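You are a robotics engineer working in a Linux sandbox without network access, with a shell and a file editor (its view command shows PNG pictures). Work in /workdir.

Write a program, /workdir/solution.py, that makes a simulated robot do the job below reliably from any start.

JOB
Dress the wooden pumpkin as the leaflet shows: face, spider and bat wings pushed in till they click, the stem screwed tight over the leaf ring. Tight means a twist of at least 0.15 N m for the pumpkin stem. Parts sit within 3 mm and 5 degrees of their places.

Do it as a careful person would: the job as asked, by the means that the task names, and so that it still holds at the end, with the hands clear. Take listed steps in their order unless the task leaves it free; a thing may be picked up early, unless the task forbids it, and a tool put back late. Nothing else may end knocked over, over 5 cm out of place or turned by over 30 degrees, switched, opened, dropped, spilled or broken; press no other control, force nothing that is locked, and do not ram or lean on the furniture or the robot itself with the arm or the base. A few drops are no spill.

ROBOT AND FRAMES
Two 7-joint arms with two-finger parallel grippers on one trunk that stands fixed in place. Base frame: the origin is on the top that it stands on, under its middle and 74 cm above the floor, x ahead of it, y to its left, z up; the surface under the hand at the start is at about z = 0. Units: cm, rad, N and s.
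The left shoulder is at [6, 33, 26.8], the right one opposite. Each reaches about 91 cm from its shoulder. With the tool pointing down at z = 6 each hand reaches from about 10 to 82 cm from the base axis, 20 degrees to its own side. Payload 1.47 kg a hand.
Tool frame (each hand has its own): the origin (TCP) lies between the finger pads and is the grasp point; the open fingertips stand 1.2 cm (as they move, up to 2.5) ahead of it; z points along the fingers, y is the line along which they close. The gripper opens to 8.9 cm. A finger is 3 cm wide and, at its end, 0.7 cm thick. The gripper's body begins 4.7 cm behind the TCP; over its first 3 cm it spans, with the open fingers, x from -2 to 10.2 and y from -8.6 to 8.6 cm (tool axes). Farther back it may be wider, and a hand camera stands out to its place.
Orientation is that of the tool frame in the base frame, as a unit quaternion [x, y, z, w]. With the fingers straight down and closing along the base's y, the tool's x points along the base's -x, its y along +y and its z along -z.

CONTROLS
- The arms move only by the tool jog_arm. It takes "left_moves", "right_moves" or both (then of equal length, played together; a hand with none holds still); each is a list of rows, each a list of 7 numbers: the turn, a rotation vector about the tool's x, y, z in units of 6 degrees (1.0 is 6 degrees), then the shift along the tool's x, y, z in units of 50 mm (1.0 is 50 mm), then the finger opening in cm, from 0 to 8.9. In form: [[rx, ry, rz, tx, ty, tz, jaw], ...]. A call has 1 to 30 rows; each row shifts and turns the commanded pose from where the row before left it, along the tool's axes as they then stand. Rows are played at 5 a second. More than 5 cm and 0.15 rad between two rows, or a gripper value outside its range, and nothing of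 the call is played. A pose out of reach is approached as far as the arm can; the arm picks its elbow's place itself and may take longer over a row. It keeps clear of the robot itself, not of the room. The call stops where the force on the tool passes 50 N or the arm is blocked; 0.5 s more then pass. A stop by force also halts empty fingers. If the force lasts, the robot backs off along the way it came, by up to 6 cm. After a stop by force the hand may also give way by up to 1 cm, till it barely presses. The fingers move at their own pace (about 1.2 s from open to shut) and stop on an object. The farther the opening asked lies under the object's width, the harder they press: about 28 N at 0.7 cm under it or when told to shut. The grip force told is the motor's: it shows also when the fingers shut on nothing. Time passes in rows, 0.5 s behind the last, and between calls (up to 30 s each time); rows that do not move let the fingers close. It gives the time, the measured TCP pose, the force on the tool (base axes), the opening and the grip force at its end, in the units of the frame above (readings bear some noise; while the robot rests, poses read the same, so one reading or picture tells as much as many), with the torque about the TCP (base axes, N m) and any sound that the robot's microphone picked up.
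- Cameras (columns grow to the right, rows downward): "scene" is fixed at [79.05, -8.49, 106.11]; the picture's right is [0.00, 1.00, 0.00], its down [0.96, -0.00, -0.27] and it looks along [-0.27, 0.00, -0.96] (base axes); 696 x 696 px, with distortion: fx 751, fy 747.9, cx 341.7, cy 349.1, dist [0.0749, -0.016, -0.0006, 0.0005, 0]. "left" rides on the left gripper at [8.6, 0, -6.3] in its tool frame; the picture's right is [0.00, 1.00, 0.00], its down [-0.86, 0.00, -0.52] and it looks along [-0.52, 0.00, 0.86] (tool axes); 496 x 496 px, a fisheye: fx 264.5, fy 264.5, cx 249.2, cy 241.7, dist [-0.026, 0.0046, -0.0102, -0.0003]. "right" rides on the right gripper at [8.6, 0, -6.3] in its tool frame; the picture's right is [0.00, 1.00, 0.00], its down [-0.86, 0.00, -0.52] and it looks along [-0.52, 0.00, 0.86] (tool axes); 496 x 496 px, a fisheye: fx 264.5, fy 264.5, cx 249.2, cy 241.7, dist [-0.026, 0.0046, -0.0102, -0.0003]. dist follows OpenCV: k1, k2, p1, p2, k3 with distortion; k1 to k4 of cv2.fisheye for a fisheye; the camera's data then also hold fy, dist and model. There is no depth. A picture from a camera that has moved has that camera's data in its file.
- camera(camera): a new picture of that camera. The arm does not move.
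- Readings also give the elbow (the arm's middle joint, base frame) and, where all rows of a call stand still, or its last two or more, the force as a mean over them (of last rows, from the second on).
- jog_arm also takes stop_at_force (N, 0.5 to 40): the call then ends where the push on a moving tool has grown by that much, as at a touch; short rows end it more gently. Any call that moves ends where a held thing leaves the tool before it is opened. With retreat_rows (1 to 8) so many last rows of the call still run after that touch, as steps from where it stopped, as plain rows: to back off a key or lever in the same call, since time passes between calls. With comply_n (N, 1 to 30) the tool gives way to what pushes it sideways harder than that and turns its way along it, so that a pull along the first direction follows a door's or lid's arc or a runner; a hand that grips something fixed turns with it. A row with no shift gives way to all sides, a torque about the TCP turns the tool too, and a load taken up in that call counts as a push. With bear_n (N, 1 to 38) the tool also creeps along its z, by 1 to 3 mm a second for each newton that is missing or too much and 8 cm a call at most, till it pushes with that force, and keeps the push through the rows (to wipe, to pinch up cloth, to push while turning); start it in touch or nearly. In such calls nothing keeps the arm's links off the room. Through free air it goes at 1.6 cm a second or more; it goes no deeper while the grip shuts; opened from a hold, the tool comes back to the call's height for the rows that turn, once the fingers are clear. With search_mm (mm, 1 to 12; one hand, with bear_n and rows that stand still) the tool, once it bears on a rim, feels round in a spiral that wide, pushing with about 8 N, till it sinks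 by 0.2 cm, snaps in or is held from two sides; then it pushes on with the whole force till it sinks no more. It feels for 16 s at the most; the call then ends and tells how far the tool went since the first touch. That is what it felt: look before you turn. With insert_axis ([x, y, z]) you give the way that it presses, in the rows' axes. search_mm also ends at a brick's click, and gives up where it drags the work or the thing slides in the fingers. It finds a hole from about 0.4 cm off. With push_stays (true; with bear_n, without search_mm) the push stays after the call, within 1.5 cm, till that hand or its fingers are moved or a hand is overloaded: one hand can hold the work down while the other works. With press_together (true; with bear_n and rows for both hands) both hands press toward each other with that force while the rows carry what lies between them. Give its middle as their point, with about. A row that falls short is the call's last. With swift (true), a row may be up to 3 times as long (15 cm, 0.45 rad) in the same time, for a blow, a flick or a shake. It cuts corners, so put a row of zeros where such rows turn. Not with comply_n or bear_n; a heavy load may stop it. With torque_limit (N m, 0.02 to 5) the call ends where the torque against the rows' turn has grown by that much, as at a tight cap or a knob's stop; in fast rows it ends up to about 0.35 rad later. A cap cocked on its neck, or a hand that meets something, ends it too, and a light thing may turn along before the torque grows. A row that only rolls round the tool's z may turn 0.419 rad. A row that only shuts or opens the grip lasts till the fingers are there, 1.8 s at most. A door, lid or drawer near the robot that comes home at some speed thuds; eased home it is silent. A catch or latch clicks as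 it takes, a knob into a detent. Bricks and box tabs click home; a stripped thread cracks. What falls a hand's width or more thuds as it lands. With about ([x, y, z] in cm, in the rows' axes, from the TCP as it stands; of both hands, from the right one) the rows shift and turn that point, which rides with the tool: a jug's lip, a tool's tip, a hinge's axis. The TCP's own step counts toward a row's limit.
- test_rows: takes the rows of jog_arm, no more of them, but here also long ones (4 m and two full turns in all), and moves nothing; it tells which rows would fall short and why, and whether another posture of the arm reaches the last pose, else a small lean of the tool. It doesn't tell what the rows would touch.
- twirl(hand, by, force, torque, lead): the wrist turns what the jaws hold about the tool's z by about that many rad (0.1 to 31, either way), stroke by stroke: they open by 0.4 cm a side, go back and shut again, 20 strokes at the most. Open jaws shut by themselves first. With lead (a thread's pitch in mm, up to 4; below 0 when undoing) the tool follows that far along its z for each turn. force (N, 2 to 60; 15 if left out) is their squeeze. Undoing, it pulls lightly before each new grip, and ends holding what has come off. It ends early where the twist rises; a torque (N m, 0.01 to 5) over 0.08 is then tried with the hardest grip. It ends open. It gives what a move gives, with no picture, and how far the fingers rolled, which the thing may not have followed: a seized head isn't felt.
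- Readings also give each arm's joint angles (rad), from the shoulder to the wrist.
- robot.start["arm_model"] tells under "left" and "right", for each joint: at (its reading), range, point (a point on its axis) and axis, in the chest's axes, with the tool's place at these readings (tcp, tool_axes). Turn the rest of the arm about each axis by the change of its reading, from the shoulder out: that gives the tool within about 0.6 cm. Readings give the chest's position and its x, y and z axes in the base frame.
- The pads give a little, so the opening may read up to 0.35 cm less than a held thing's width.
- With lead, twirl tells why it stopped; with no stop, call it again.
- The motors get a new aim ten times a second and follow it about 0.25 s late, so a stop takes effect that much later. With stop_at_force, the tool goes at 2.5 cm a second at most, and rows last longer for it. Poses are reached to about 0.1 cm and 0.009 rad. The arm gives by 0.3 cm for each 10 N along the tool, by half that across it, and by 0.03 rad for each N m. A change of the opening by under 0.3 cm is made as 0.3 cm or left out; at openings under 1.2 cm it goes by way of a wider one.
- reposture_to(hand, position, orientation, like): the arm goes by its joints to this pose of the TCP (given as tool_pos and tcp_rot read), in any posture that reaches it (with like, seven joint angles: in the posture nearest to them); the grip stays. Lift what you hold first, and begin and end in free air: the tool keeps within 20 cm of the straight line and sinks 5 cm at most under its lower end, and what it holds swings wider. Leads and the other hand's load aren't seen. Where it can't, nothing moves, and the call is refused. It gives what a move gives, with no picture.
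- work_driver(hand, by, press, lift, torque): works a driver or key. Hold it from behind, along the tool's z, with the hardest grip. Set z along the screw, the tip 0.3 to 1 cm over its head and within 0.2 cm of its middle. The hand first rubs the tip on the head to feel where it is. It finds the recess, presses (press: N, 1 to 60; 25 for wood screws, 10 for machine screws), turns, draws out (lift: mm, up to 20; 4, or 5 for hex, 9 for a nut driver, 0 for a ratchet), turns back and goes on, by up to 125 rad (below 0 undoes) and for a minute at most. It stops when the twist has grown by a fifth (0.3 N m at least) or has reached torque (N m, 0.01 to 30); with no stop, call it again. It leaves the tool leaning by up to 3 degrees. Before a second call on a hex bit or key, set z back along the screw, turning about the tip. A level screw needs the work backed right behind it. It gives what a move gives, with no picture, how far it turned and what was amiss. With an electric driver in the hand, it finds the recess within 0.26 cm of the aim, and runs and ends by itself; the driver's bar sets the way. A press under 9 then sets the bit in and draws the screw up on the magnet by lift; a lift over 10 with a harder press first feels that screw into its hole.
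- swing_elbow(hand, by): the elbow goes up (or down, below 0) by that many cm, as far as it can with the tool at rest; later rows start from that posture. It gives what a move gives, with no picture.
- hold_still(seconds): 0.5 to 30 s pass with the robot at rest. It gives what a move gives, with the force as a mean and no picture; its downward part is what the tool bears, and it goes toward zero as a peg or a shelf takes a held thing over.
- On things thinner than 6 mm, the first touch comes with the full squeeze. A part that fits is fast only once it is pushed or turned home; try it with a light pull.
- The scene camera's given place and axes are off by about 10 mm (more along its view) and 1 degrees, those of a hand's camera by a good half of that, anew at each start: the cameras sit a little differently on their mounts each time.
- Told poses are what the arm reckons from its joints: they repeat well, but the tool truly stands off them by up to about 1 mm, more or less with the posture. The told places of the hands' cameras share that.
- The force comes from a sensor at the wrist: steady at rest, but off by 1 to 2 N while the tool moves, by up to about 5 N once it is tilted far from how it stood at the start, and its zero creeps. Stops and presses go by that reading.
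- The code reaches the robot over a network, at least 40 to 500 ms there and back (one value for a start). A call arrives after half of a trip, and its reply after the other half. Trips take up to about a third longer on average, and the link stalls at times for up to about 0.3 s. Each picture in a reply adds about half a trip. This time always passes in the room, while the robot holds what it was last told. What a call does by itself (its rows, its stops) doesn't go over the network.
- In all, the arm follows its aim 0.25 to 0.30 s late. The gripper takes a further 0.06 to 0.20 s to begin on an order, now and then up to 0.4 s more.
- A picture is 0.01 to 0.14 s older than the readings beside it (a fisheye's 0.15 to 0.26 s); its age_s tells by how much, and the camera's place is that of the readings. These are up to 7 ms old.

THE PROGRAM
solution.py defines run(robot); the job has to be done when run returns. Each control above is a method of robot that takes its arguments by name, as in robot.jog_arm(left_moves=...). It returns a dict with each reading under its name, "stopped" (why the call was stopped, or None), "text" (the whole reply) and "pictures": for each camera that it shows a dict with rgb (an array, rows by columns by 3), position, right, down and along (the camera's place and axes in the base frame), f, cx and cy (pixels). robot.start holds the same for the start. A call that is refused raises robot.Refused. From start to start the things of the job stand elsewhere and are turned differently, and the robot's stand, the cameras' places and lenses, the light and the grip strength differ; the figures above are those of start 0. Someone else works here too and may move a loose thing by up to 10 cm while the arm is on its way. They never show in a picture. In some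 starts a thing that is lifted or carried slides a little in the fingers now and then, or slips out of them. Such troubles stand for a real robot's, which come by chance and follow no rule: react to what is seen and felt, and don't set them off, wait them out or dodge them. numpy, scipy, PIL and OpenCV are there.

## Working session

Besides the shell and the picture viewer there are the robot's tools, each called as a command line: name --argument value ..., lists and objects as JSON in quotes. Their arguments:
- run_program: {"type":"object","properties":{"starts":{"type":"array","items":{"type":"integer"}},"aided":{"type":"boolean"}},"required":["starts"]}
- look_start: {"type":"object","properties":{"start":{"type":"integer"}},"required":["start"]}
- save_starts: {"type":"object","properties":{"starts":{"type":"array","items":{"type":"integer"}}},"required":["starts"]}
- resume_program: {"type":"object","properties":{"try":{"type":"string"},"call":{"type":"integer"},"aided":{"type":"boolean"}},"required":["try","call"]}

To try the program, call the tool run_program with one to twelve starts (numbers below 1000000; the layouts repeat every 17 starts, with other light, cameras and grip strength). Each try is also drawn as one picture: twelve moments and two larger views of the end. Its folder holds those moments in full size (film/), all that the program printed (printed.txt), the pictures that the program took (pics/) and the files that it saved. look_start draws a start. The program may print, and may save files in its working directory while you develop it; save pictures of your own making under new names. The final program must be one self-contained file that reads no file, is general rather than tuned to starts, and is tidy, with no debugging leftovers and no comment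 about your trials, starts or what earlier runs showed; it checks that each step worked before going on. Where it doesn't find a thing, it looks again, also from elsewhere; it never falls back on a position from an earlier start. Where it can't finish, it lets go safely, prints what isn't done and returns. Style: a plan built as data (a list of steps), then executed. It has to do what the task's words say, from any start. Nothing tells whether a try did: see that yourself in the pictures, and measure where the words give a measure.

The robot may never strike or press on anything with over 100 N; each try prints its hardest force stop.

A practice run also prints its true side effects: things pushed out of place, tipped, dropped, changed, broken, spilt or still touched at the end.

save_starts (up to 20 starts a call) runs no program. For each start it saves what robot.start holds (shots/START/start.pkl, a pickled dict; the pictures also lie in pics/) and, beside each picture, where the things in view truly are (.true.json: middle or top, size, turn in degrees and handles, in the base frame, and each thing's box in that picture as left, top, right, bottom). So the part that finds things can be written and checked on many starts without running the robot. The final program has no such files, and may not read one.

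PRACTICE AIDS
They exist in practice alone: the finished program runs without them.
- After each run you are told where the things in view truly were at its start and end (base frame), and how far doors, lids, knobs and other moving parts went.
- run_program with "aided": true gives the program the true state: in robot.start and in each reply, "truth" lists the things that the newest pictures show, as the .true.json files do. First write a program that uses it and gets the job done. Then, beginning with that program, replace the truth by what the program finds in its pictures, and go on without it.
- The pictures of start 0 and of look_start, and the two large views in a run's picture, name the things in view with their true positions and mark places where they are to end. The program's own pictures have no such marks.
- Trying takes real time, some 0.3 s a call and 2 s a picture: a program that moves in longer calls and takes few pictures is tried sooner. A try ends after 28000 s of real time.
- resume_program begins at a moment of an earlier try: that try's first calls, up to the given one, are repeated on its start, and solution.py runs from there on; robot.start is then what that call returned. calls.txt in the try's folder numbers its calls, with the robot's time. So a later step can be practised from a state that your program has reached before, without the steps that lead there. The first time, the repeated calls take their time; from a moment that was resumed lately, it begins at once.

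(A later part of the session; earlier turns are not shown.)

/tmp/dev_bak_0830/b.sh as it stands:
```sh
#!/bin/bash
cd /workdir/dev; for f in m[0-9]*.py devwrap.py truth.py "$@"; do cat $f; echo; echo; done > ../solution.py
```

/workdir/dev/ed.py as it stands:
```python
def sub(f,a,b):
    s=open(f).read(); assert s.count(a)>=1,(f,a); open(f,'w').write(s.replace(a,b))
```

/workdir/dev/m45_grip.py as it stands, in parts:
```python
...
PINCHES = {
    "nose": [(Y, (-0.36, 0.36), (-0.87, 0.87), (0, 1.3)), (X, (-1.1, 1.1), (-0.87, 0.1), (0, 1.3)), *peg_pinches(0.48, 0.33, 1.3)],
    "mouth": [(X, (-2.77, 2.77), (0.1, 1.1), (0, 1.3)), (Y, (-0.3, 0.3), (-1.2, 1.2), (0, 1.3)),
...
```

```bash
cd /workdir/dev && cat m60_scout.py m70_carry.py
```

```text
# ---------------------------------------------------------------- keeping track of things

# Tool poses from which the left hand's camera overlooks its half of the table: place, heading and lean.
TOUR = [((52, 34, 24), 0, 0), ((50, 24, 20), 130, -25), ((48, 12, 27), 20, -10), ((47, 20, 20), -70, -25)]


class Scout(Rig):
    """Finds the things with the hands' cameras, and finds them again."""

    def __init__(self, robot):
        super().__init__(robot)
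        self.fitted = ()
        self.hints = []
        unseen = {"leaflet": box((10, 28), (-34, 34), (0, 27)), "unseen": box((10, 80), (-70, 70), (0, 14.5))}
        self.things = [Thing(kind, Shape([(UNKNOWN, block)], 2), np.eye(4)) for kind, block in unseen.items()]

    def all_of(self, *kinds):
        return [thing for thing in self.things if thing.kind in kinds]

    def placed(self, *kinds):
        return [(thing.shape, thing.pose) for thing in self.all_of(*kinds)]

    def note(self, kind, *poses):
        """Replace what is known of a kind of furniture, if it was found."""
        found = [Thing(kind, SHAPES[kind], T) for T in poses if T is not None]
        if len(found) >= len(self.all_of(kind)):
            self.things = [thing for thing in self.things if thing.kind != kind] + found

    @property
    def pumpkin(self):
        return self.all_of("pumpkin")[0]

    @property
    def boards(self):
        return [thing.pose for thing in self.all_of("board")]

    def loose_kinds(self):
        """The kinds of the parts that should be lying about."""
        kinds = collections.Counter(kind_of(name) for name in SEATS if name not in self.fitted)
        return list((kinds - collections.Counter(thing.kind for thing in self.things if thing.carrier)).elements())

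    def lose(self, thing, why):
        self.things.remove(thing)
        if thing.kind == "pumpkin":
            self.things.append(Thing("unseen", Shape([(UNKNOWN, prism(disc(19), 0, 14.5))], 2), thing.pose))
        raise Setback(f"the {thing.kind} {why}")

    def tour(self, hand, stray):
        """Pictures of a hand's half of the table; with stray, from other places than usual."""
        views, side = [], side_of(hand)
        self.set_jaw(hand, WIDE)
        for place, yaw, lean in TOUR:
            strays = stray * self.random.uniform((-8, -8, -3, -1.5), (8, 18, 3, 1.5), (1 + 5 * stray, 4))
            paths = [[downward((place + off[:3]) * (1, side, 1), side * np.radians(yaw) + off[3])
                      @ spin(-Y * np.radians(lean))] for off in strays]
            with contextlib.suppress(Setback):
                self.go(hand, paths)
                views.append(self.picture(hand))
        self.park(hand)
        if self.mount[hand] is MOUNT and len(views) > 2:
            mount, support = calibrate(views, gripper(self.opening(hand)))
            dbg('mount', hand, p6(inv(MOUNT) @ mount), support)  #D
            if support > 0.5:
                self.mount[hand] = mount
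                for view in views:
                    view.place = view.tool @ mount
        return views if self.mount[hand] is not MOUNT else []

    def survey(self):
        """Look over the whole table, and once more from elsewhere if something is missing."""
        for hand in HANDS:
            self.park(hand)
        views, wanted = [], self.loose_kinds()
        for stray in (0, 1):
            views += [view for hand in HANDS if not self.load(hand) for view in self.tour(hand, stray)]
            if len(views) < 3:
                continue
            self.note("leaflet", find_leaflet(views))
            self.note("bin", find_bin(views, self.placed("leaflet")))
            place = find_pumpkin(self.fitted, views, self.placed("leaflet", "bin"))
            if place is None:
                continue
            self.things = [thing for thing in self.things if thing.carrier or thing.kind in ("leaflet", "bin", "board")]
            self.things.append(Thing("pumpkin", pumpkin_shape(self.fitted), place))
            covers = self.placed("leaflet", "bin", "pumpkin")
            self.note("board", *find_boards(views, covers))
            found = find_parts(wanted, views + self.hints, covers, self.boards)
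            self.things += [Thing(each.kind, SHAPES[each.kind], each.pose) for each in found if each]
            dbg('survey', *['%s %s' % (t.kind, t.pose[:3, 3]) for t in self.things])  #D
            if all(found):
                break
        if not self.all_of("pumpkin"):
            raise Setback("the pumpkin is not to be seen")

    def look_at(self, hand, point, earlier=()):
        """A close picture of a point, from another side than the earlier ones."""
        tools = np.array([downward(point + heading(yaw) * out + Z * up, yaw)
                          for yaw, out, up in box(np.arange(12) * np.pi / 6, (0, 4), (8, 11, 15, 19))])
        eyes = (tools @ MOUNT)[:, :3, 3]
        ways, far = unit(eyes - point), np.linalg.norm(eyes - point, axis=1)
        seen = first_hit(self.placed("leaflet", "bin", "pumpkin", "board"), point + 0.3 * Z, ways)[0] > far
        penalties = 0.08 * far + sum(3 * ramp(ways @ unit(view.eye - point), 0.65, 1) for view in earlier)
        self.go(hand, tools[:, None], penalties + 6 * ~seen + unless(self.clearance(hand, tools) > 1.5))
        return self.picture(hand)

    def locate(self, part):
        """Look closely at a loose part until it is plain how it lies; gives the pictures."""
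        point, views = apply(part.pose, part.shape.head), []
        hand = HANDS[int(point[1] < 0)]
        alike = {kind for kind in self.loose_kinds() if PARTS[kind] == PARTS[part.kind]}
        self.park(other(hand))
        self.set_jaw(hand, 4.0)
        for count in range(1, 5):
            views.append(self.look_at(hand, point, views))
            seen = identify(point, alike, views, self.solids(part), self.boards) if count > 1 else []
            dbg('identify', part.kind, *['%s %.2f/%.2f %d' % (s.kind, s.merit, s.support, np.degrees(np.arccos(np.clip(s.pose[2, 2], -1, 1)))) for s in seen[:5]])  #D
            if not seen or seen[0].merit < 0.15 or seen[0].support < 0.45:
                continue
            best = seen[0]
            rival = max([each.merit for each in seen if differ(each, best)], default=0.0)
            if best.kind == part.kind and (rival < 0.7 * best.merit or count == 4):
                part.pose = best.pose
                return views
        self.hints += views
        return self.lose(part, "is not where it was")

    def follow(self, part, hand, views):
        """Make sure from where a hand is that a loose part has not moved, and refine its place."""
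        view = self.picture(hand)
        alone = refit(part.kind, part.pose, [view], self.solids(part), 0.15)
        dbg('follow', alone.support, alone.length, p6(inv(part.pose) @ alone.pose))  #D
        if alone.length > 40 and (alone.support < 0.3 or gap(alone.pose, part.pose)[0] > 0.6):
            raise Setback(f"the {part.kind} has moved")
        views[:] = [each.showing(part.shape, 0.1) for each in views] + [view]
        part.pose = refit(part.kind, part.pose, views, self.solids(part), 0.15).pose

    def check_pumpkin(self, views):
        """Refine the pumpkin's pose."""
        pumpkin = self.pumpkin
        covers = self.solids(pumpkin)
        for swings in ((0,), (-0.15, 0, 0.15), (-0.45, -0.3, -0.15, 0, 0.15, 0.3, 0.45)):
            fits = [fit_pumpkin(self.fitted, pumpkin.pose @ spin(swing * Z), views, covers) for swing in swings]
            fit = max(fits, key=lambda each: each.support ** 2 * each.length)
            if fit.support > 0.7:
                break
        dbg('pumpkin', fit.support, fit.length, len(swings), p6(inv(pumpkin.pose) @ fit.pose), p6(fit.pose), true_of('wooden'))  #D
        if fit.support < 0.35:
            self.lose(pumpkin, "is not where it was")
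        pumpkin.pose = fit.pose

    def check_load(self, part, views):
        """Refine how a part sits in its hand, from a picture of that hand and maybe one of the other."""
        hand = part.carrier
        if self.opening(hand) < 0.3:
            self.lose(part, "has slipped out")
        tool = self.tool(hand)
        views = [view.showing(part.shape, slack) for view, slack in zip(views, (0.02, 0.12))]
        pivot = tool @ shift(apply(part.pose, part.shape.head))
        for slides in ([(0, 0, 0)], box((0, -0.5, 0.5), (0, -0.5, 0.5), (0, -0.35, 0.35))):
            guesses = [pivot @ pose(turn(Y * tilt), (x, 0, z)) @ inv(pivot) @ tool @ part.pose for x, z, tilt in slides]
            fits = [fit_outline(part.shape, guess, views, (0.15, 0.04, 0.15, 0.01, 0.06, 0.01), tool[:3, :3],
                                self.solids(), centre=part.shape.head) for guess in guesses]
            fit = max(fits, key=lambda each: each.support + 0.08 * (each is fits[0]))
            if fit.support > 0.5:
                break
        dbg('load', part.kind, fit.support, fit.length, len(slides), p6(inv(pivot) @ fit.pose @ inv(tool @ part.pose) @ pivot), true_of(part.kind, fit.pose))  #D
        if fit.support > 0.3:
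            agreement, turned = spider_turn(fit.pose, views, self.solids()) if part.kind == "spider" else (0, None)
            part.pose = inv(tool) @ (turned if agreement > 0.35 else fit.pose)
        return fit.support > 0.3
# ---------------------------------------------------------------- getting a part into a hand


class Carrier(Scout):
    """Picks parts up and changes its grip until they can be fitted."""

    def grasp(self, hand, width):
        """Shut the fingers; tells whether they met something of about the expected width."""
        dbg('grasp', hand, width, self.set_jaw(hand, 0.0))  #D
        return abs(self.set_jaw(hand, 0.0) - width) < 0.25 + 0.04 * width

    def can_fit(self, name, tool, width):
        return seat_room(name, self.fitted, tool, width).max() > 0.15

    def fitting_grips(self, name):
        options = grips(kind_of(name))
        options = cheapest(options[options.fitting], 24)
        return options[[self.can_fit(name, each.tool, each.width) for each in options]]

    def ways_to_pick(self, part, name):
        """The grips that have room where a part lies, with costs that count in what has to follow them."""
        options, solids = grips(part.kind), self.solids(part)
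        tools = part.pose @ options.tool
        options = options[(tools[:, 2, 2] < -0.42) & (np.abs(tools[:, 2, 1]) < 0.3)]
        options = options[hand_room(solids, part.pose @ options.tool, options.width) > 0.15]
        tools = part.pose @ options.tool
        room = hand_room(solids, shift(0.5 * Z) @ tools, options.opening)
        options.cost += 4 * ramp(room, 0.65, 0.1) ** 2 + 1.5 * (1 + tools[:, 2, 2]) + 2 * np.abs(tools[:, 2, 1])
        options, finals = options[room > 0.12], self.fitting_grips(name)
        direct, passing, rest = (cheapest(options[some], 40) for some in (options.fitting, options.passing, ...))
        direct = direct[[self.can_fit(name, each.tool, each.width) for each in direct]]
        passing = passing[[len(takeovers(finals, each.tool, each.width)) > 0 for each in passing]]
        passing.cost += 1.5 + finals.cost.min()
        rest.cost += 7.0 + finals.cost.min()
        dbg('ways', part.kind, *['%d %.1f' % (len(a), a.cost.min(initial=99)) for a in (direct, passing, rest)])  #D
        return np.concatenate([direct, passing, rest]).view(np.recarray)

    def pick_up(self, part, name):
        views = self.locate(part)
        options = self.ways_to_pick(part, name)
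        if not len(options):
            raise Setback(f"the fingers have no room round the {part.kind}")
        lift = shift(2.5 * Z)
        paths = np.array([[T @ shift(-6 * Z), T @ shift(-3 * Z), T, lift @ T, lift @ T @ shift(-3 * Z)]
                          for T in part.pose @ options.tool])
        free = np.min([hand_room(self.solids(part), paths[:, k], options.opening) for k in (0, 1, 3, 4)], 0) > 0.1
        plans = [self.postures(hand, paths, options.cost + unless(free), self.parked(other(hand)))[0] for hand in HANDS]
        which, best = np.unravel_index(np.argmin(plans), np.shape(plans))
        hand, grip = HANDS[which], options[best]
        dbg('pick', hand, np.min(plans), grip.cost, 'fit', grip.fitting, 'pass', grip.passing, grip.width, grip.opening, grip.tool[:3, 2], 'lean %d' % np.degrees(np.arccos(-paths[best, 0, 2, 2] * .9999)), true_of(part.kind, part.pose))  #D
        self.park(other(hand))
        self.set_jaw(hand, grip.opening)
        self.go(hand, paths[[best]], plans[which][best])
        for back, care in ((2.5, {}), (0.0, {"stop_at_force": 8})):
            self.follow(part, hand, views)
            self.glide(hand, part.pose @ grip.tool @ shift(-back * Z), pace=1.0, **care)
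        if not self.grasp(hand, grip.width):
            raise Setback(f"the fingers missed the {part.kind}")
        part.carrier, part.pose, self.hints = hand, inv(grip.tool), []
        raised = lift @ self.tool(hand)
        self.glide(hand, raised, raised @ shift(-3 * Z), pace=0.8)

    def meeting(self, part, options):
        """Where the hands can best meet: the taker's grip, and the giver's and the taker's posture."""
        giver, taker = part.carrier, other(part.carrier)
        ways = [heading(side_of(giver) * np.radians(yaw)) * np.cos(pitch) - Z * np.sin(pitch)
                for yaw, pitch in ((90, 0), (90, 0.4), (90, 0.8), (55, 0.3), (55, 0.8))]
        takes = np.array([pose(frame(way, Z), place) @ spin(Z * k * np.pi / 4)
                          for place in box([47], (-14, 0, 14), (15, 21, 27)) for way in ways for k in range(8)])
        takes = np.stack([takes @ shift(-6 * Z), takes], 1)
        free = self.clearance(taker, takes).min(1) > 2.0
        costs, far = self.postures(taker, takes, unless(free) + 0.04 * takes[:, 1, 2, 3], self.parked(giver))
        gives = (takes[:, None, 1] @ np.linalg.inv(part.pose @ options.tool)).reshape(-1, 4, 4)
        gives = np.stack([gives, gives @ shift(-5 * Z)], 1)
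        costs = (costs[:, None] + options.cost).ravel()
        costs += unless((gives[:, 0, 2, 2] < 0.1) & (gives[:, 0, 1, 2] * side_of(giver) < 0.1) & (gives[:, 0, 0, 2] > -0.3))
        rows = np.isfinite(costs)
        costs[rows] += unless(self.clearance(giver, gives[rows]).min(1) > 2.0)
        costs, near = self.postures(giver, gives, costs, self.parked(taker))
        for i in np.argsort(costs)[:np.isfinite(costs).sum()]:
            take, option = divmod(i, len(options))
            if self.room(taker, far[take], self.bulk(taker), near[i])[0] > 1.0:
                dbg('meeting', costs[i], takes[take, 1, :3, 3], takes[take, 1, :3, 2], gives[i, 0, :3, 2])  #D
                return options[option], near[i], far[take]
        return None

    def hand_over(self, part, name):
        """Pass a part to the other hand, if that leads toward a grip that can fit it."""
        giver, taker = part.carrier, other(part.carrier)
        held, finals = (inv(part.pose), self.opening(giver)), self.fitting_grips(name)
        options = takeovers(finals, *held)
        if not len(options):
            options = grips(part.kind)
            options = cheapest(takeovers(options[options.passing & (options.cost < 1.8)], *held), 40)
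            options = options[[len(takeovers(finals, each.tool, each.width)) > 0 for each in options]]
        plan = self.meeting(part, options[:24]) if len(options) else None
        if plan is None:
            return False
        grip, *postures = plan
        self.park(taker)
        self.set_jaw(taker, grip.opening)
        for hand, posture in zip((giver, taker), postures):
            self.travel(hand, posture)
        for back, care in ((2.2, {}), (0.0, {"stop_at_force": 6})):
            if not self.check_load(part, [self.picture(giver), self.picture(taker)]):
                self.let_go(taker)
                return False
            self.glide(taker, self.place_of(part) @ grip.tool @ shift(-back * Z), pace=1.0, **care)
        if not self.grasp(taker, grip.width):
            raise Setback(f"the {taker} hand missed the {part.kind}")
        part.carrier, part.pose = taker, inv(grip.tool)
        self.let_go(giver)
        self.check_load(part, [self.picture(taker), self.picture(giver)])
        self.park(giver)
        return True

    def put_down(self, part):
        """Lay a held part on a free place."""
        hand, shape = part.carrier, part.shape
        self.park(other(hand))
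        places = box(np.arange(36, 57, 2), np.arange(-46, 47, 2), [0])
        beside = beside_boards(places, self.boards)
        inside = np.max([beside_boards(places + 4 * heading(k * np.pi / 4), self.boards) for k in range(8)], 0) < 0
        places = (places + BOARD_TOP * inside[:, None] * Z)[inside | (beside > 5)]
        others = self.solids(*self.all_of("board"))
        space = np.min([each.distance(apply(inv(T), places + 2 * Z)) for each, T in others], axis=0)
        places = places[np.argsort(0.05 * np.abs(places[:, 1] - 28 * side_of(hand)) - np.minimum(space, 9))[:6]]
        stances = [pose(frame(-down, (0.7, 0.5, 0.3)).T) for down in shape.rests]
        stances = [shift(-apply(T, shape.corners)[:, 2].min() * Z) @ T for T in stances]
        poses = np.array([upright(x, y, k * np.pi / 4, z) @ T for T in stances for x, y, z in places for k in range(8)])
        for drop in (0.1, 0.6, 1.5, 3.0):
            tools = shift(drop * Z) @ poses @ inv(part.pose)
            free = hand_room(self.solids(), tools, self.opening(hand) + LETTING_GO) > 0.15
            if (free & (tools[:, 2, 2] < -0.45)).any():
                break
        heights = np.repeat([apply(T, shape.head)[2] + 1.5 * max(T[2, 2], 0) for T in stances], len(poses) // len(stances))
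        penalties = unless(free) + tools[:, 2, 2] + heights
        best = self.go(hand, np.stack([shift(4 * Z) @ tools, tools], 1), penalties)
        self.jog(hand, inv(self.tool(hand)) @ tools[best], pace=0.4, stop_at_force=4)
        part.pose, part.carrier = self.place_of(part), None
        self.let_go(hand)

    def fetch(self, name):
        """Get the part for a seat into a hand, held so that it can be fitted."""
        kind = kind_of(name)
        if not self.all_of(kind) or not self.all_of("pumpkin"):
            self.survey()
        if not self.all_of(kind):
            raise Setback(f"no {kind} is to be seen")
        part = max(self.all_of(kind), key=lambda each: bool(each.carrier) + self.random.uniform(0, 0.5))
        for _ in range(5):
            if not part.carrier:
                self.pick_up(part, name)
            seen = self.check_load(part, [self.picture(part.carrier)])
            tool, width = shift(0.4 * Z) @ inv(part.pose), self.opening(part.carrier)
            if seen and tool[2, 2] < -0.75 and self.can_fit(name, tool, width):
                return part
            if not seen or not self.hand_over(part, name):
                self.put_down(part)
        raise Setback(f"no good grip on the {kind} was had")
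```

```bash
cd /workdir/dev && cat m80_dress.py m90_run.py devwrap.py dev9.py b.sh l.sh e20.py
```

```text
# ---------------------------------------------------------------- dressing the pumpkin

TIGHT, PITCH, FIRST_TURN = 0.25, 3.0, 4.0


class Dresser(Carrier):
    """Fits the parts; one hand brings a part while the other holds the pumpkin."""

    def record(self, name, part):
        self.things.remove(part)
        self.fitted += (name,)
        self.pumpkin.shape = pumpkin_shape(self.fitted)

    def sweep_room(self, angle, solids):
        """How far the things that stand out from the pumpkin stay from solids while it is turned."""
        corners = self.pumpkin.shape.corners
        corners = corners[(np.hypot(*corners[:, :2].T) > 9) | (corners[:, 2] > STUD_TOP - 0.1)]
        poses = [shift(0.5 * Z) @ self.pumpkin.pose @ spin(a * Z) for a in np.linspace(0, angle, 2 + int(abs(angle) * 12))]
        return room_round([*self.solids(self.pumpkin), *solids], carry(poses, corners)).min()

    def hold_pumpkin(self, hand, angle, toward, solids=()):
        """Take the pumpkin from above and turn it, ending clear of the solids with the camera beside a heading."""
        height, width = handle(self.fitted)
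        top, paths, penalties = self.pumpkin.pose[:3, 3] + height * Z, [], []
        swings = [(swing, self.sweep_room(swing, self.hand_solids(other(hand))))
                  for swing in (angle, angle - 2 * np.pi * np.sign(angle))]
        for (swing, free), beside in itertools.product(swings, np.radians(np.arange(60, 301, 20))):
            end = toward + beside
            tools = [downward(top, end - swing * share) for share in np.linspace(1, 0, 7)]
            room = hand_room(solids, np.array(tools[-1:]), width + LETTING_GO)[0]
            passing = hand_room(self.hand_solids(other(hand)), shift(Z) @ np.array(tools), width + 2)
            paths.append([shift(6 * Z) @ tools[0], *tools])
            penalties.append(unless(min(room, passing.min()) > 0.4 and (free > 0.5 or not swing))
                             + 0.2 * abs(swing) + abs(np.cos(beside)) - room)
        self.set_jaw(hand, width + 2)
        best = self.go(hand, paths, np.array(penalties))
        self.check_pumpkin([self.picture(each) for each in HANDS if each == hand or self.load(each)])
        self.glide(hand, pose(paths[best][0][:3, :3], (*self.pumpkin.pose[:2, 3], height)), stop_at_force=8)
        if not self.grasp(hand, width):
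            self.lose(self.pumpkin, "was not between the fingers")
        if angle:
            swing = swings[best * len(swings) // len(paths)][0]
            before = self.tool(hand)
            self.jog(hand, shift(-Z), rest=2)
            self.jog(hand, *[spin(-swing / 3 * Z)] * 3)
            self.pumpkin.pose = self.pumpkin.pose @ spin(Z * (yaw_of(self.tool(hand)) - yaw_of(before)))
            self.jog(hand, shift((self.tool(hand)[2, 3] - before[2, 3] + 0.3) * Z), pace=0.4)
            if self.opening(hand) < 0.3:
                self.lose(self.pumpkin, "has slipped out")

    def stand_aside(self, hand):
        """Make room over the pumpkin; a hand that holds a part stays low."""
        if not self.load(hand):
            self.park(hand)
            return
        tools = np.array([downward((48, self.pumpkin.pose[1, 3] + 30 * side_of(hand), z), side_of(hand) * yaw)
                          for z in (12, 16, 20) for yaw in np.arange(5) * np.pi / 4])
        self.go(hand, tools[:, None], unless(self.clearance(hand, tools) > 1.5) + 0.05 * tools[:, 2, 3])

    def stand_by(self, part, name, roll=0.0):
        """Bring a held part before where its seat will be; gives the seat and the turn that the pumpkin needs."""
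        hand, pumpkin = part.carrier, self.pumpkin
        room = seat_room(name, self.fitted, shift(0.4 * Z) @ inv(part.pose), self.opening(hand))
        angles = wrap(side_of(hand) * np.radians((60, 75, 90, 105, 120)) - facing(pumpkin.pose @ SEATS[name]))
        angles = np.where(np.abs(angles) < 0.15, 0.0, angles) if name in HOLES else [0.0]
        choices = list(itertools.product(seats_of(name)[room > min(0.5, room.max() - 0.01)], angles, (9, 13, 17)))
        last = [shift(4 * Z)] + [spin(-a * Z) for a in np.linspace(0, roll, 1 + int(1.5 * roll))]
        paths = np.array([pumpkin.pose @ spin(angle * Z) @ seat @ [shift(far * Z), *last] @ inv(part.pose)
                          for seat, angle, far in choices])
        space = self.clearance(hand, paths, pumpkin).min(1)
        reach = np.hypot(*pumpkin.shape.corners[:, :2].T).max()
        swept = Shape([(UNKNOWN, lathe([(reach, 6), (reach, 14)])), (UNKNOWN, lathe([(12, 19), (12, 27)]))])
        apart = room_round([(swept, pumpkin.pose)], carry(paths[:, 0], self.bulk(hand)[:, :3]), self.bulk(hand)[:, 3])
        penalties = [0.02 * far + 0.5 * bool(angle) + 2 * (name in HOLES and near < 0.5)
                     for (_, angle, far), near in zip(choices, apart.min(1))]
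        return choices[self.go(hand, paths, penalties + unless(space > 0.8) - 0.4 * space)][:2]

    def line_up(self, part, seat, entry):
        """Bring a held part just in front of its seat, measuring both with both cameras on the way."""
        hand, views = part.carrier, []
        for out in (entry + 3.0, entry + 1.0, entry + 0.35):
            pair = [self.picture(hand), self.picture(other(hand)).showing(None, 0.12)]
            views += pair
            before = part.pose
            if not self.check_load(part, pair):
                raise Setback(f"the {part.kind} does not sit in the fingers as it should")
            if gap(before, part.pose)[0] > 0.5 or before[:3, 2] @ part.pose[:3, 2] < 0.98:
                raise Setback(f"the {part.kind} has slid in the fingers")
            self.check_pumpkin(views)
            self.glide(hand, self.pumpkin.pose @ seat @ shift(out * Z) @ inv(part.pose), pace=1.0)

    def short_of(self, part, seat):
        """How far a held part still is from its seat."""
        return (inv(self.pumpkin.pose @ seat) @ self.place_of(part))[2, 3]

    def slide_on(self, part, seat, entry):
        """Slide a lined-up part in until it meets resistance, feeling for the hole if it meets the rim."""
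        hand, way, self.clicked = part.carrier, -part.pose[:3, 2], False
        self.jog(hand, shift((self.short_of(part, seat) + 0.1) * way), pace=0.15, stop_at_force=6)
        dbg('slide', self.short_of(part, seat), self.force(hand))  #D
        if self.short_of(part, seat) > entry - 0.7 and not self.clicked:
            self.jog(hand, rest=10, bear_n=8, search_mm=4, insert_axis=way.tolist())
            dbg('searched', p6(inv(self.pumpkin.pose @ seat) @ self.place_of(part)), self.force(hand))  #D
        if self.short_of(part, seat) > entry - 0.7 and not self.clicked:
            self.jog(hand, shift(-6 * way))
            raise Setback(f"the {part.kind} does not go in")

    def press(self, hand, way, zero, most, steps):
        """Push in small steps, giving way sideways, until something clicks or the force is reached; then ease off."""
        for step in range(steps + 1):
            felt = (self.force(hand) - zero) @ self.tool(hand)[:3, :3]
            push = -felt @ way
            dbg('press', push, felt)  #D
            if self.clicked or push > most or step == steps:
                break
            self.jog(hand, shift(0.15 * way + 0.03 * (felt + push * way)), rest=2)
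        self.jog(hand, shift(-0.035 * max(push, 0) * way))

    def push_in(self, name):
        """Push a pegged part into its hole until it clicks."""
        part = self.fetch(name)
        hand, holder = part.carrier, other(part.carrier)
        self.park(holder)
        seat, angle = self.stand_by(part, name)
        goal = self.pumpkin.pose @ spin(angle * Z) @ seat
        self.hold_pumpkin(holder, angle, facing(goal), [(gripper(self.opening(hand) + LETTING_GO), goal @ inv(part.pose))])
        self.jog(holder, rest=30, bear_n=35, comply_n=2, push_stays=True)
        self.line_up(part, seat, PEG_LENGTH)
        way, zero = -part.pose[:3, 2], self.force(hand)
        self.slide_on(part, seat, PEG_LENGTH)
        self.press(hand, way, zero, 16, 10)
        self.record(name, part)
        self.let_go(hand, part.shape.corners[:, 2].max() - FREE_FOOT[part.kind] + 1.5, -way)
        if not self.clicked:
            self.press_home(hand, part, seat)
        self.let_go(hand, 2.0)
        dbg('in', name, self.clicked, (self.picture(hand), true_of(part.kind, self.pumpkin.pose @ seat))[1])  #D
        self.let_go(holder, 6.0)

    def press_home(self, hand, part, seat):
        """Press on a part's head with the shut fingers."""
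        place = self.pumpkin.pose @ seat
        top = apply(place, (part.shape.corners[:, 2].max() + 0.6 + fingertip(0)) * Z)
        self.set_jaw(hand, 0.0)
        self.glide(hand, pose(frame(-place[:3, 2], self.tool(hand)[:3, 0]), top), pace=0.5, rest=2)
        zero = self.force(hand)
        self.jog(hand, shift(Z), pace=0.15, stop_at_force=5)
        self.press(hand, Z, zero, 40, 24)

    def steady(self, hand):
        """Keep the pumpkin from turning, by holding a part that is on it."""
        off, name = min((abs(wrap(facing(self.pumpkin.pose @ SEATS[name]) - side_of(hand) * np.pi / 2)), name)
                        for name in ("nose", "left wing", "right wing") if name in self.fitted)
        self.stand_aside(other(hand))
        if off > 0.6:
            toward = side_of(hand) * np.pi / 2
            self.hold_pumpkin(hand, wrap(toward - facing(self.pumpkin.pose @ SEATS[name])), toward)
            self.let_go(hand, 6.0)
        options, views = self.fitting_grips(name), []
        tools = self.pumpkin.pose @ SEATS[name] @ options.tool
        paths = np.stack([tools @ shift(-7 * Z), tools], 1)
        self.set_jaw(hand, options.width[0] + LETTING_GO)
        grip = options[self.go(hand, paths, options.cost + unless(self.clearance(hand, paths, self.pumpkin).min(1) > 0.8))]
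        for back, care in ((2.2, {}), (0.0, {"stop_at_force": 6})):
            views.append(self.picture(hand))
            self.check_pumpkin(views)
            self.glide(hand, self.pumpkin.pose @ SEATS[name] @ grip.tool @ shift(-back * Z), pace=1.0, **care)
        if not self.grasp(hand, grip.width):
            raise Setback(f"the {hand} hand missed the {name}")

    def bring_over_stud(self, name, roll=0.0):
        """Fetch the ring or the stem and line it up over the stud; gives the part and its seat."""
        part = self.fetch(name)
        self.steady(other(part.carrier))
        seat = self.stand_by(part, name, roll)[0]
        self.line_up(part, seat, STUD_TOP - seat[2, 3])
        return part, seat

    def lay_on(self, name):
        """Lay the leaf ring over the stud."""
        part, seat = self.bring_over_stud(name)
        self.slide_on(part, seat, STUD_TOP - CROWN)
        self.record(name, part)
        for hand in (part.carrier, other(part.carrier)):
            self.let_go(hand)

    def start_thread(self, name):
        """Set the stem on the stud and turn it until its thread holds against a light pull."""
        part, seat = self.bring_over_stud(name, FIRST_TURN)
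        hand, way, zero = part.carrier, -part.pose[:3, 2], self.force(part.carrier)
        self.jog(hand, shift(way), pace=0.15, stop_at_force=4)
        dbg('touch', self.short_of(part, seat), self.force(hand) - zero)  #D
        self.jog(hand, rest=10, bear_n=6, search_mm=3, insert_axis=way.tolist())
        dbg('searched', p6(inv(self.pumpkin.pose @ seat) @ self.place_of(part)), self.force(hand) - zero)  #D
        self.jog(hand, *[spin(FIRST_TURN / 3 * way)] * 3, spin_pace=0.14, bear_n=5, about=part.pose[:3, 3].tolist())
        dbg('turned', self.short_of(part, seat), self.force(hand) - zero)  #D
        for _ in range(7):
            self.jog(hand, shift(-0.12 * way), rest=2)
            dbg('pull', self.short_of(part, seat), self.force(hand) - zero)  #D
            if (zero - self.force(hand))[2] > 3.5:
                self.jog(hand, shift(0.12 * way))
                self.record(name, part)
                self.let_go(hand, 3.0)
                return
        raise Setback("the stem's thread has not caught")

    def tighten(self, name):
        """Screw the stem down until it takes more than the twist that counts as tight."""
        if not self.all_of("pumpkin"):
            self.survey()
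        hand = max(HANDS, key=self.jaw.get)
        if self.jaw[other(hand)]:
            self.steady(other(hand))
        top = apply(self.pumpkin.pose @ SEATS[name], (2.0 + fingertip(2.5)) * Z)
        paths = [[downward(top + up * Z, yaw + roll) for up, roll in ((4, 0), (0, 0), (0, 1), (0, 0), (0, -1))]
                 for yaw in np.arange(8) * np.pi / 4]
        self.set_jaw(hand, 4.0)
        self.glide(hand, paths[self.go(hand, paths)][1], stop_at_force=8)
        for _ in range(5):
            stop = self.call("twirl", hand=hand, by=2 * np.pi, force=15, torque=TIGHT, lead=PITCH)["stopped"]
            self.jaw[hand] = self.opening(hand)
            if stop and "torque asked" in stop:
                for each in (hand, other(hand)):
                    self.let_go(each)
                dbg('tight', (self.picture(hand), true_of('stem'), true_of('ring'), true_of('wooden'))[1:])  #D
                return
        raise Setback("the stem does not get tight")

    def recover(self):
        """After a setback: let go of all but a part that is still held, and draw back."""
        self.call("hold_still", seconds=1.5)
        for hand in sorted(HANDS, key=lambda each: bool(self.load(each))):
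            if self.load(hand) and self.opening(hand) < 0.3:
                self.things.remove(self.load(hand))
            back = 5.0 * (self.room(hand, self.joints(hand), self.bulk(hand))[0] < 2.0)
            if self.load(hand):
                self.jog(hand, shift(-back * Z), pace=1.0)
            else:
                self.let_go(hand, back)
                with contextlib.suppress(Setback):
                    self.park(hand)

    def attempt(self, action, *arguments, tries=8):
        """Do something, beginning anew after each setback, now and then with a fresh grip; tells whether it worked."""
        for done in range(tries):
            try:
                for part in [thing for thing in self.things if thing.carrier and done % 3 == 2]:
                    self.put_down(part)
                action(self, *arguments)
                return True
            except (Setback, self.robot.Refused) as setback:
                print(f"Setback: {setback}.")
                dbg('SETBACK', setback, *[f.name for f in traceback.extract_tb(setback.__traceback__)])  #D
                self.recover()
        return False
# ---------------------------------------------------------------- the plan

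Step = collections.namedtuple("Step", "action seat words")

PLAN = [
    Step(Dresser.push_in, "nose", "push the nose in"),
    Step(Dresser.push_in, "mouth", "push the mouth in"),
    Step(Dresser.push_in, "left eye", "push the first eye in"),
    Step(Dresser.push_in, "right eye", "push the second eye in"),
    Step(Dresser.lay_on, "leaf ring", "lay the leaf ring over the stud"),
    Step(Dresser.start_thread, "stem", "set the stem on its thread"),
    Step(Dresser.tighten, "stem", "screw the stem tight"),
    Step(Dresser.push_in, "spider", "push the spider in"),
    Step(Dresser.push_in, "left wing", "push the first wing in"),
    Step(Dresser.push_in, "right wing", "push the second wing in"),
    Step(Dresser.tighten, "stem", "make sure that the stem is still tight after serving as a handle"),
]


def run(robot):
    dresser = Dresser(robot)
    left_to_do = list(PLAN)
    while left_to_do and dresser.attempt(left_to_do[0].action, left_to_do[0].seat):
        print(f"Done: {left_to_do.pop(0).words}.")
    for hand in HANDS:
        if dresser.load(hand):
            dresser.attempt(Dresser.put_down, dresser.load(hand), tries=1)
        dresser.attempt(Dresser.park, hand, tries=3)
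    for step in left_to_do:
        print(f"Not done: {step.words}.")
import pickle, time, os, traceback
np.set_printoptions(precision=2,suppress=True,linewidth=170)
class Logged:
    def __init__(s,robot):
        s.r=robot; s.log=[]; s.start=dict(robot.start); s.Refused=robot.Refused; s.t0=time.time(); s.n0=0; s.truth=robot.start.get('truth')
        if 'arm_model' not in s.start: s.start['arm_model']=pickle.load(open('/workdir/shots/0/start.pkl','rb'))['arm_model']
    def __getattr__(s,name):
        def f(**k):
            t=time.time()
            try: r=getattr(s.r,name)(**k)
            except s.Refused as e:
                dbg('REFUSED',name,e); s.log.append(('refused',k,{},0)); raise
            s.log.append((name,k,r,time.time()-t))
            if r.get('truth') and name=='camera': s.truth=r['truth']
            extra=[l for l in r['text'].split('\n') if l and not l.startswith(('left_','right_','chest','clock','taken')) and 'allow a turn' not in l]
            if extra: dbg('   <%s>'%name,' | '.join(extra).replace("; the commanded pose now lies on the row's line, as far along as the tool got",''))
            return r
        return f
    def n(s): return s.n0+sum(l[0]!='refused' for l in s.log)
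    def save(s):
        pickle.dump([('start',{},s.start,0)]+s.log,open('log.pkl','wb'))
        print('real %.0f s, in calls %.0f s, pictures %d'%(time.time()-s.t0,sum(l[3] for l in s.log),sum(l[0]=='camera' for l in s.log)))
ROBOT=None
def dbg(*a):
    with open('dbg.txt','a') as f: print('[%d]'%(ROBOT.n() if ROBOT else 0),*[('%.2f'%x if isinstance(x,float) else x) for x in a],file=f)
def p6(T): return np.r_[T[:3,3],np.degrees(turn_vector(T))]
MID={'nose':(0,0,-.1),'mouth':(0,0,-.1),'eye':(0,0,-.1),'spider':(0,0,.15),'ring':(0,0,.45),'stem':(0,0,1.8),'wing':(0,.4,2.7)}
def true_of(name,T=None):
    ts=[t for t in ROBOT.truth or [] if t['name'].endswith(name) or t['name'].startswith(name)]
    if not ts: return ''
    if T is None: t=ts[0]; return 'TRUE %s %s %s'%(t['centre'],t['yaw'],t['tilt'])
    c=apply(T,MID[name]); t=min(ts,key=lambda t:np.linalg.norm(c-t['centre']))
    return 'ERR %s tilt %d/%d yaw %d/%d'%(c-t['centre'],round(np.degrees(np.arccos(np.clip(T[2,2],-1,1)))),t['tilt'],round(np.degrees(yaw_of(T))),t['yaw'])
_run=run; _attempt=Dresser.attempt; _print=print
RESUME=None
def print(*a,**k):
    if not a[0].startswith('Done'): _print(*a,**k)
def state_of(d): return dict(things=[(t.kind,t.pose,t.carrier) for t in d.things],fitted=d.fitted,jaw=dict(d.jaw),mount=dict(d.mount),sightings={h:list(d.sightings[h]) for h in HANDS},arm_model=ROBOT.start['arm_model'])
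STATES={}; NSTEP=0
def attempt(self,action,*a,**k):
    global NSTEP,RESUME
    if RESUME:
        s=RESUME; RESUME=None; self.fitted=s['fitted']; self.jaw=s['jaw']; self.mount=s['mount']; self.sightings=s['sightings']; self.things=[]
        for kind,T,c in s['things']:
            t=Thing(kind,pumpkin_shape(self.fitted) if kind=='pumpkin' else SHAPES[kind],T); t.carrier=c; self.things.append(t)
    dbg('=====',NSTEP,action.__name__,*[x for x in a if isinstance(x,str)],'t %.0f'%self.reading['clock'],'real %.0f'%(time.time()-ROBOT.t0))
    STATES[ROBOT.n()]=dict(state_of(self),step=NSTEP); pickle.dump(STATES,open('states.pkl','wb')); NSTEP+=1
    return _attempt(self,action,*a,**k)
Dresser.attempt=attempt
def resume(folder,call):
    global RESUME,NSTEP,N0
    STATES.update({k:v for k,v in pickle.load(open(f'/workdir/runs/{folder}/states.pkl','rb')).items() if k<=call})
    RESUME=STATES[call]; NSTEP=RESUME['step']; N0=call; del PLAN[:NSTEP]
N0=0
def run(robot):
    global ROBOT
    ROBOT=robot=Logged(robot); robot.n0=N0
    if RESUME: robot.start['arm_model']=RESUME['arm_model']
    try: _run(robot)
    except Exception: dbg(traceback.format_exc()); _print(traceback.format_exc()[-700:])
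    finally: robot.save()
#!/bin/bash
cd /workdir/dev; for f in m[0-9]*.py devwrap.py dev9.py "$@"; do cat $f; echo; echo; done > ../solution.py
#!/bin/bash
# short view of a debug log: l.sh RUN [extra grep -v pattern]
sed 's/  */ /g; s/\[ /[/g; s/ \]/]/g; s/-0\. /0 /g; s/\b0\./\./g; s/the force on the tool changed by as much as was asked/touch/; s/; the commanded pose.*//; s/it sank and bears again, or is held from two sides/sank/' /workdir/runs/$1/dbg.txt | grep -v "\] press \|identify [a-z]*\$${2:+\\|$2}" | cut -c1-${W:-150}
del PLAN[3:]
_attempt.__kwdefaults__['tries']=2
```

```bash
cd /workdir/dev && cat ed.py && python - <<'E'
from ed import sub
sub('m45_grip.py','(X, (-1.1, 1.1), (-0.87, 0.1), (0, 1.3))','(X, (-1.19, 1.19), (-0.87, 0.3), (0, 1.3))')
E
cat > f.sh <<'E'
#!/bin/bash
# final build: the modules without debug lines
cd /workdir/dev; python - <<'P'
import glob,re
parts=[]
for f in sorted(glob.glob('m[0-9]*.py')):
    lines=[l for l in open(f).read().strip('\n').split('\n') if not l.rstrip().endswith('#D')]
    parts.append('\n'.join(lines))
open('../solution.py','w').write(parts[0]+'\n\n'+'\n\n\n'.join(parts[1:])+'\n')
P
python -m pyflakes ../solution.py 2>/dev/null; wc -l ../solution.py
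E
chmod +x f.sh; ./f.sh; python -c "import pyflakes" ; echo "_attempt.__kwdefaults__['tries']=5" > e21.py; ./b.sh e21.py; python -c "
import ast;ast.parse(open('/workdir/solution.py').read())"; df -h /workdir | tail -1; du -sh /workdir/runs
```

```text
def sub(f,a,b):
    s=open(f).read(); assert s.count(a)>=1,(f,a); open(f,'w').write(s.replace(a,b))
1995 ../solution.py
/dev/vda        252G  2.6G   79G   4% /
1.1G	/workdir/runsTraceback (most recent call last):
  File "<string>", line 1, in <module>
    import pyflakes
ModuleNotFoundError: No module named 'pyflakes'
```

run_program --starts '[17,19,20,21]' --aided true

```text
start 17: the program ran to its end; ended at 825 s after 457 calls; force stops 3, the hardest at 50 N; side effects: none; picture: runs/021_start17/film.png
truly, at the start (base frame, cm): wooden pumpkin middle [52.5, -3.6, 7.1], turned 76.0 degrees; pumpkin leaf ring middle [53.0, 18.5, 2.7], turned 90.0 degrees; pumpkin nose middle [57.7, -32.1, 2.1], turned 92.0 degrees; pumpkin mouth middle [29.8, 20.8, 1.2], turned 87.0 degrees; pumpkin eye middle [36.6, -24.4, 1.1], turned 163.0 degrees; pumpkin eye middle [65.3, 12.0, 1.5], turned 118.0 degrees; pumpkin stem middle [44.5, 18.5, 4.0], turned 90.0 degrees; toy spider middle [54.3, -45.3, 1.3], turned 65.0 degrees; bat wing middle [44.3, -32.6, 4.9], turned 92.0 degrees; bat wing middle [43.1, 28.5, 4.9], turned 90.0 degrees; left pumpkin parts board middle [51.6, -27.8, 1.1], turned 92.0 degrees; pumpkin leaflet middle [23.3, -4.8, 13.3], turned 90.0 degrees
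truly, at the end (base frame, cm): wooden pumpkin middle [53.1, -2.4, 7.1], turned 26.0 degrees; pumpkin leaf ring middle [53.2, -2.5, 12.7], turned -154.0 degrees; pumpkin nose middle [55.5, -7.3, 7.5], turned 26.0 degrees; pumpkin mouth middle [56.2, -8.7, 5.0], turned 26.0 degrees; pumpkin eye middle [57.6, -4.9, 9.4], turned -63.0 degrees; pumpkin eye middle [52.4, -7.5, 9.4], turned 18.0 degrees; pumpkin stem middle [54.1, 21.9, 4.0], turned 131.0 degrees; toy spider middle [54.3, -45.3, 1.3], turned 65.0 degrees; bat wing middle [44.3, -32.6, 4.9], turned 92.0 degrees; bat wing middle [43.1, 28.5, 4.9], turned 90.0 degrees; orange t-shirt middle [33.3, 49.2, 3.3], its own corners (two of the hem, then the upper outer ends) [[38.8, 52.3, 0.6], [37.7, 45.7, 0.6], [35.2, 40.8, 0.8], [30.5, 51.6, 0.5]], the middle of its top edge [33.3, 43.0, 3.1], 21% lying open; left pumpkin parts board middle [51.6, -27.8, 1.1], turned 92.0 degrees; small laundry bin middle [34.5, 48.5, 3.8], turned 90.0 degrees; right pumpkin parts board middle [52.0, 23.0, 1.1], turned 90.0 degrees; pumpkin leaflet middle [23.3, -4.8, 13.3], turned 90.0 degrees
Setback: the left arm was stopped on its way.
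Setback: the right hand missed the nose.
Setback: the right hand missed the nose.
Setback: the right hand missed the nose.
Setback: the right hand missed the nose.
Setback: the right hand missed the nose.
Not done: set the stem on its thread.
Not done: screw the stem tight.
Not done: push the spider in.
Not done: push the first wing in.
Not done: push the second wing in.
Not done: make sure that the stem is still tight after serving as a handle.
real 1458 s, in calls 1296 s, pictures 133

start 19: the program ran to its end; ended at 1198 s after 630 calls; force stops 1, the hardest at 50 N; side effects: none; picture: runs/021_start19/film.png
truly, at the start (base frame, cm): wooden pumpkin middle [57.4, 7.3, 7.1], turned 110.0 degrees; pumpkin leaf ring middle [53.0, 28.5, 2.7], turned 90.0 degrees; pumpkin nose middle [58.0, -21.5, 2.1], turned 90.0 degrees; pumpkin mouth middle [60.5, 28.5, 2.1], turned 90.0 degrees; pumpkin eye middle [60.0, -12.5, 2.1], turned 90.0 degrees; pumpkin eye middle [32.0, 30.4, 1.5], turned 26.0 degrees; pumpkin stem middle [44.5, 28.5, 4.0], turned 90.0 degrees; toy spider middle [67.7, -10.4, 1.3], turned 103.0 degrees; bat wing middle [44.6, -21.5, 4.9], turned 90.0 degrees; bat wing middle [43.1, 38.5, 4.9], turned 90.0 degrees; left pumpkin parts board middle [52.0, -17.0, 1.1], turned 90.0 degrees; pumpkin leaflet middle [23.3, 0.7, 13.3], turned 83.0 degrees; right pumpkin parts board middle [52.0, 33.0, 1.1], turned 90.0 degrees
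truly, at the end (base frame, cm): wooden pumpkin middle [57.0, 8.3, 7.1], turned -85.0 degrees; pumpkin leaf ring middle [56.8, 8.2, 12.7], turned 99.0 degrees; pumpkin nose middle [51.5, 7.8, 7.5], turned -85.0 degrees; pumpkin mouth middle [50.0, 7.7, 5.0], turned -85.0 degrees; pumpkin eye middle [52.5, 10.8, 9.4], turned -89.0 degrees; pumpkin eye middle [53.0, 5.0, 9.4], turned 158.0 degrees; pumpkin stem middle [56.9, 8.3, 14.9], turned 38.0 degrees; toy spider middle [61.2, 4.2, 10.7], turned 50.0 degrees; bat wing middle [57.4, -1.9, 9.6], turned 5.0 degrees; bat wing middle [55.6, 18.3, 9.6], turned -175.0 degrees; right pumpkin parts board middle [52.0, 33.0, 1.1], turned 90.0 degrees; left pumpkin parts board middle [52.0, -17.0, 1.1], turned 90.0 degrees; small laundry bin middle [34.5, 58.5, 3.8], turned 90.0 degrees
Setback: the right hand missed the nose.
Setback: the right hand missed the nose.
Setback: the stem has slid in the fingers.
Setback: the pumpkin is not where it was.
real 2567 s, in calls 2311 s, pictures 185

start 20: the program ran to its end; ended at 1284 s after 683 calls; force stops 0; side effects: none; picture: runs/021_start20/film.png
truly, at the start (base frame, cm): wooden pumpkin middle [53.9, 1.4, 7.1], turned -172.0 degrees; pumpkin leaf ring middle [53.0, 18.5, 2.7], turned 90.0 degrees; pumpkin nose middle [66.5, -32.0, 0.9], turned -13.0 degrees; pumpkin mouth middle [60.5, 18.5, 2.1], turned 90.0 degrees; pumpkin eye middle [57.2, -15.6, 1.5], turned 116.0 degrees; pumpkin eye middle [49.1, 39.3, 1.5], turned 135.0 degrees; pumpkin stem middle [44.5, 18.5, 4.0], turned 90.0 degrees; toy spider middle [59.0, -27.1, 2.4], turned 102.0 degrees; bat wing middle [43.9, -36.3, 4.9], turned 91.0 degrees; bat wing middle [43.1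, 28.5, 4.9], turned 90.0 degrees; pumpkin leaflet middle [22.6, 3.9, 13.3], turned 85.0 degrees; left pumpkin parts board middle [51.2, -31.7, 1.1], turned 91.0 degrees; right pumpkin parts board middle [52.0, 23.0, 1.1], turned 90.0 degrees
truly, at the end (base frame, cm): wooden pumpkin middle [44.1, 1.8, 7.1], turned 72.0 degrees; pumpkin leaf ring middle [44.1, 1.7, 12.7], turned 132.0 degrees; pumpkin nose middle [49.3, 0.1, 7.5], turned 72.0 degrees; pumpkin mouth middle [50.8, -0.4, 5.0], turned 72.0 degrees; pumpkin eye middle [49.0, 3.2, 9.4], turned 2.0 degrees; pumpkin eye middle [47.2, -2.3, 9.4], turned 143.0 degrees; pumpkin stem middle [44.1, 1.8, 14.9], turned -41.0 degrees; toy spider middle [41.7, 7.2, 10.7], turned -154.0 degrees; bat wing middle [47.7, 11.3, 9.6], turned 162.0 degrees; bat wing middle [41.4, -8.0, 9.6], turned -18.0 degrees; left pumpkin parts board middle [51.2, -31.7, 1.1], turned 91.0 degrees; orange t-shirt middle [33.3, 49.2, 3.3], its own corners (two of the hem, then the upper outer ends) [[38.8, 52.3, 0.6], [37.7, 45.7, 0.6], [35.2, 40.8, 0.8], [30.5, 51.6, 0.5]], the middle of its top edge [33.3, 43.0, 3.1], 21% lying open; small laundry bin middle [34.5, 48.5, 3.8], turned 90.0 degrees; right pumpkin parts board middle [52.0, 23.0, 1.1], turned 90.0 degrees; pumpkin leaflet middle [22.6, 3.9, 13.3], turned 85.0 degrees
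Setback: the pumpkin is not where it was.
Setback: the right hand missed the spider.
Setback: the right hand missed the spider.
Setback: the right hand missed the spider.
real 3034 s, in calls 2786 s, pictures 197

start 21: the program ran to its end; ended at 862 s after 475 calls; force stops 1, the hardest at 50 N; side effects: none; picture: runs/021_start21/film.png
truly, at the start (base frame, cm): wooden pumpkin middle [46.8, 10.3, 7.1], turned -93.0 degrees; pumpkin leaf ring middle [53.7, 29.7, 2.7], turned 93.0 degrees; pumpkin nose middle [66.5, -28.6, 0.9], turned -17.0 degrees; pumpkin mouth middle [61.2, 30.1, 2.1], turned 93.0 degrees; pumpkin eye middle [64.0, -6.1, 1.5], turned -115.0 degrees; pumpkin eye middle [33.8, 28.0, 1.5], turned -172.0 degrees; pumpkin stem middle [45.3, 29.2, 4.0], turned 93.0 degrees; toy spider middle [53.2, -4.4, 1.3], turned -50.0 degrees; bat wing middle [44.2, -24.4, 4.9], turned 91.0 degrees; bat wing middle [43.3, 39.1, 4.9], turned 93.0 degrees; left pumpkin parts board middle [51.5, -19.8, 1.1], turned 91.0 degrees; pumpkin leaflet middle [23.3, 1.7, 13.3], turned 83.0 degrees; right pumpkin parts board middle [52.5, 34.1, 1.1], turned 93.0 degrees
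truly, at the end (base frame, cm): wooden pumpkin middle [45.1, 2.4, 7.1], turned 4.0 degrees; pumpkin leaf ring middle [56.1, 32.1, 2.7], turned 175.0 degrees; pumpkin nose middle [54.4, 16.1, 0.7], turned 116.0 degrees; pumpkin mouth middle [45.6, -4.6, 5.0], turned 4.0 degrees; pumpkin eye middle [42.5, -2.0, 9.4], turned 148.0 degrees; pumpkin eye middle [48.3, -1.6, 9.4], turned -65.0 degrees; pumpkin stem middle [45.3, 29.2, 4.0], turned 93.0 degrees; toy spider middle [53.2, -4.4, 1.3], turned -50.0 degrees; bat wing middle [44.2, -24.4, 4.9], turned 91.0 degrees; bat wing middle [43.3, 39.1, 4.9], turned 93.0 degrees; right pumpkin parts board middle [52.5, 34.1, 1.1], turned 93.0 degrees; left pumpkin parts board middle [51.5, -19.8, 1.1], turned 91.0 degrees; orange t-shirt middle [33.3, 59.2, 3.3], its own corners (two of the hem, then the upper outer ends) [[38.8, 62.3, 0.6], [37.7, 55.7, 0.6], [35.2, 50.8, 0.8], [30.5, 61.6, 0.5]], the middle of its top edge [33.3, 53.0, 3.1], 21% lying open; small laundry bin middle [34.5, 58.5, 3.8], turned 90.0 degrees
Setback: the right hand missed the nose.
Setback: the right hand missed the nose.
Setback: the right hand missed the nose.
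Setback: the right hand missed the nose.
Setback: the right hand missed the nose.
Not done: lay the leaf ring over the stud.
Not done: set the stem on its thread.
Not done: screw the stem tight.
Not done: push the spider in.
Not done: push the first wing in.
Not done: push the second wing in.
Not done: make sure that the stem is still tight after serving as a handle.
real 1686 s, in calls 1514 s, pictures 108
```

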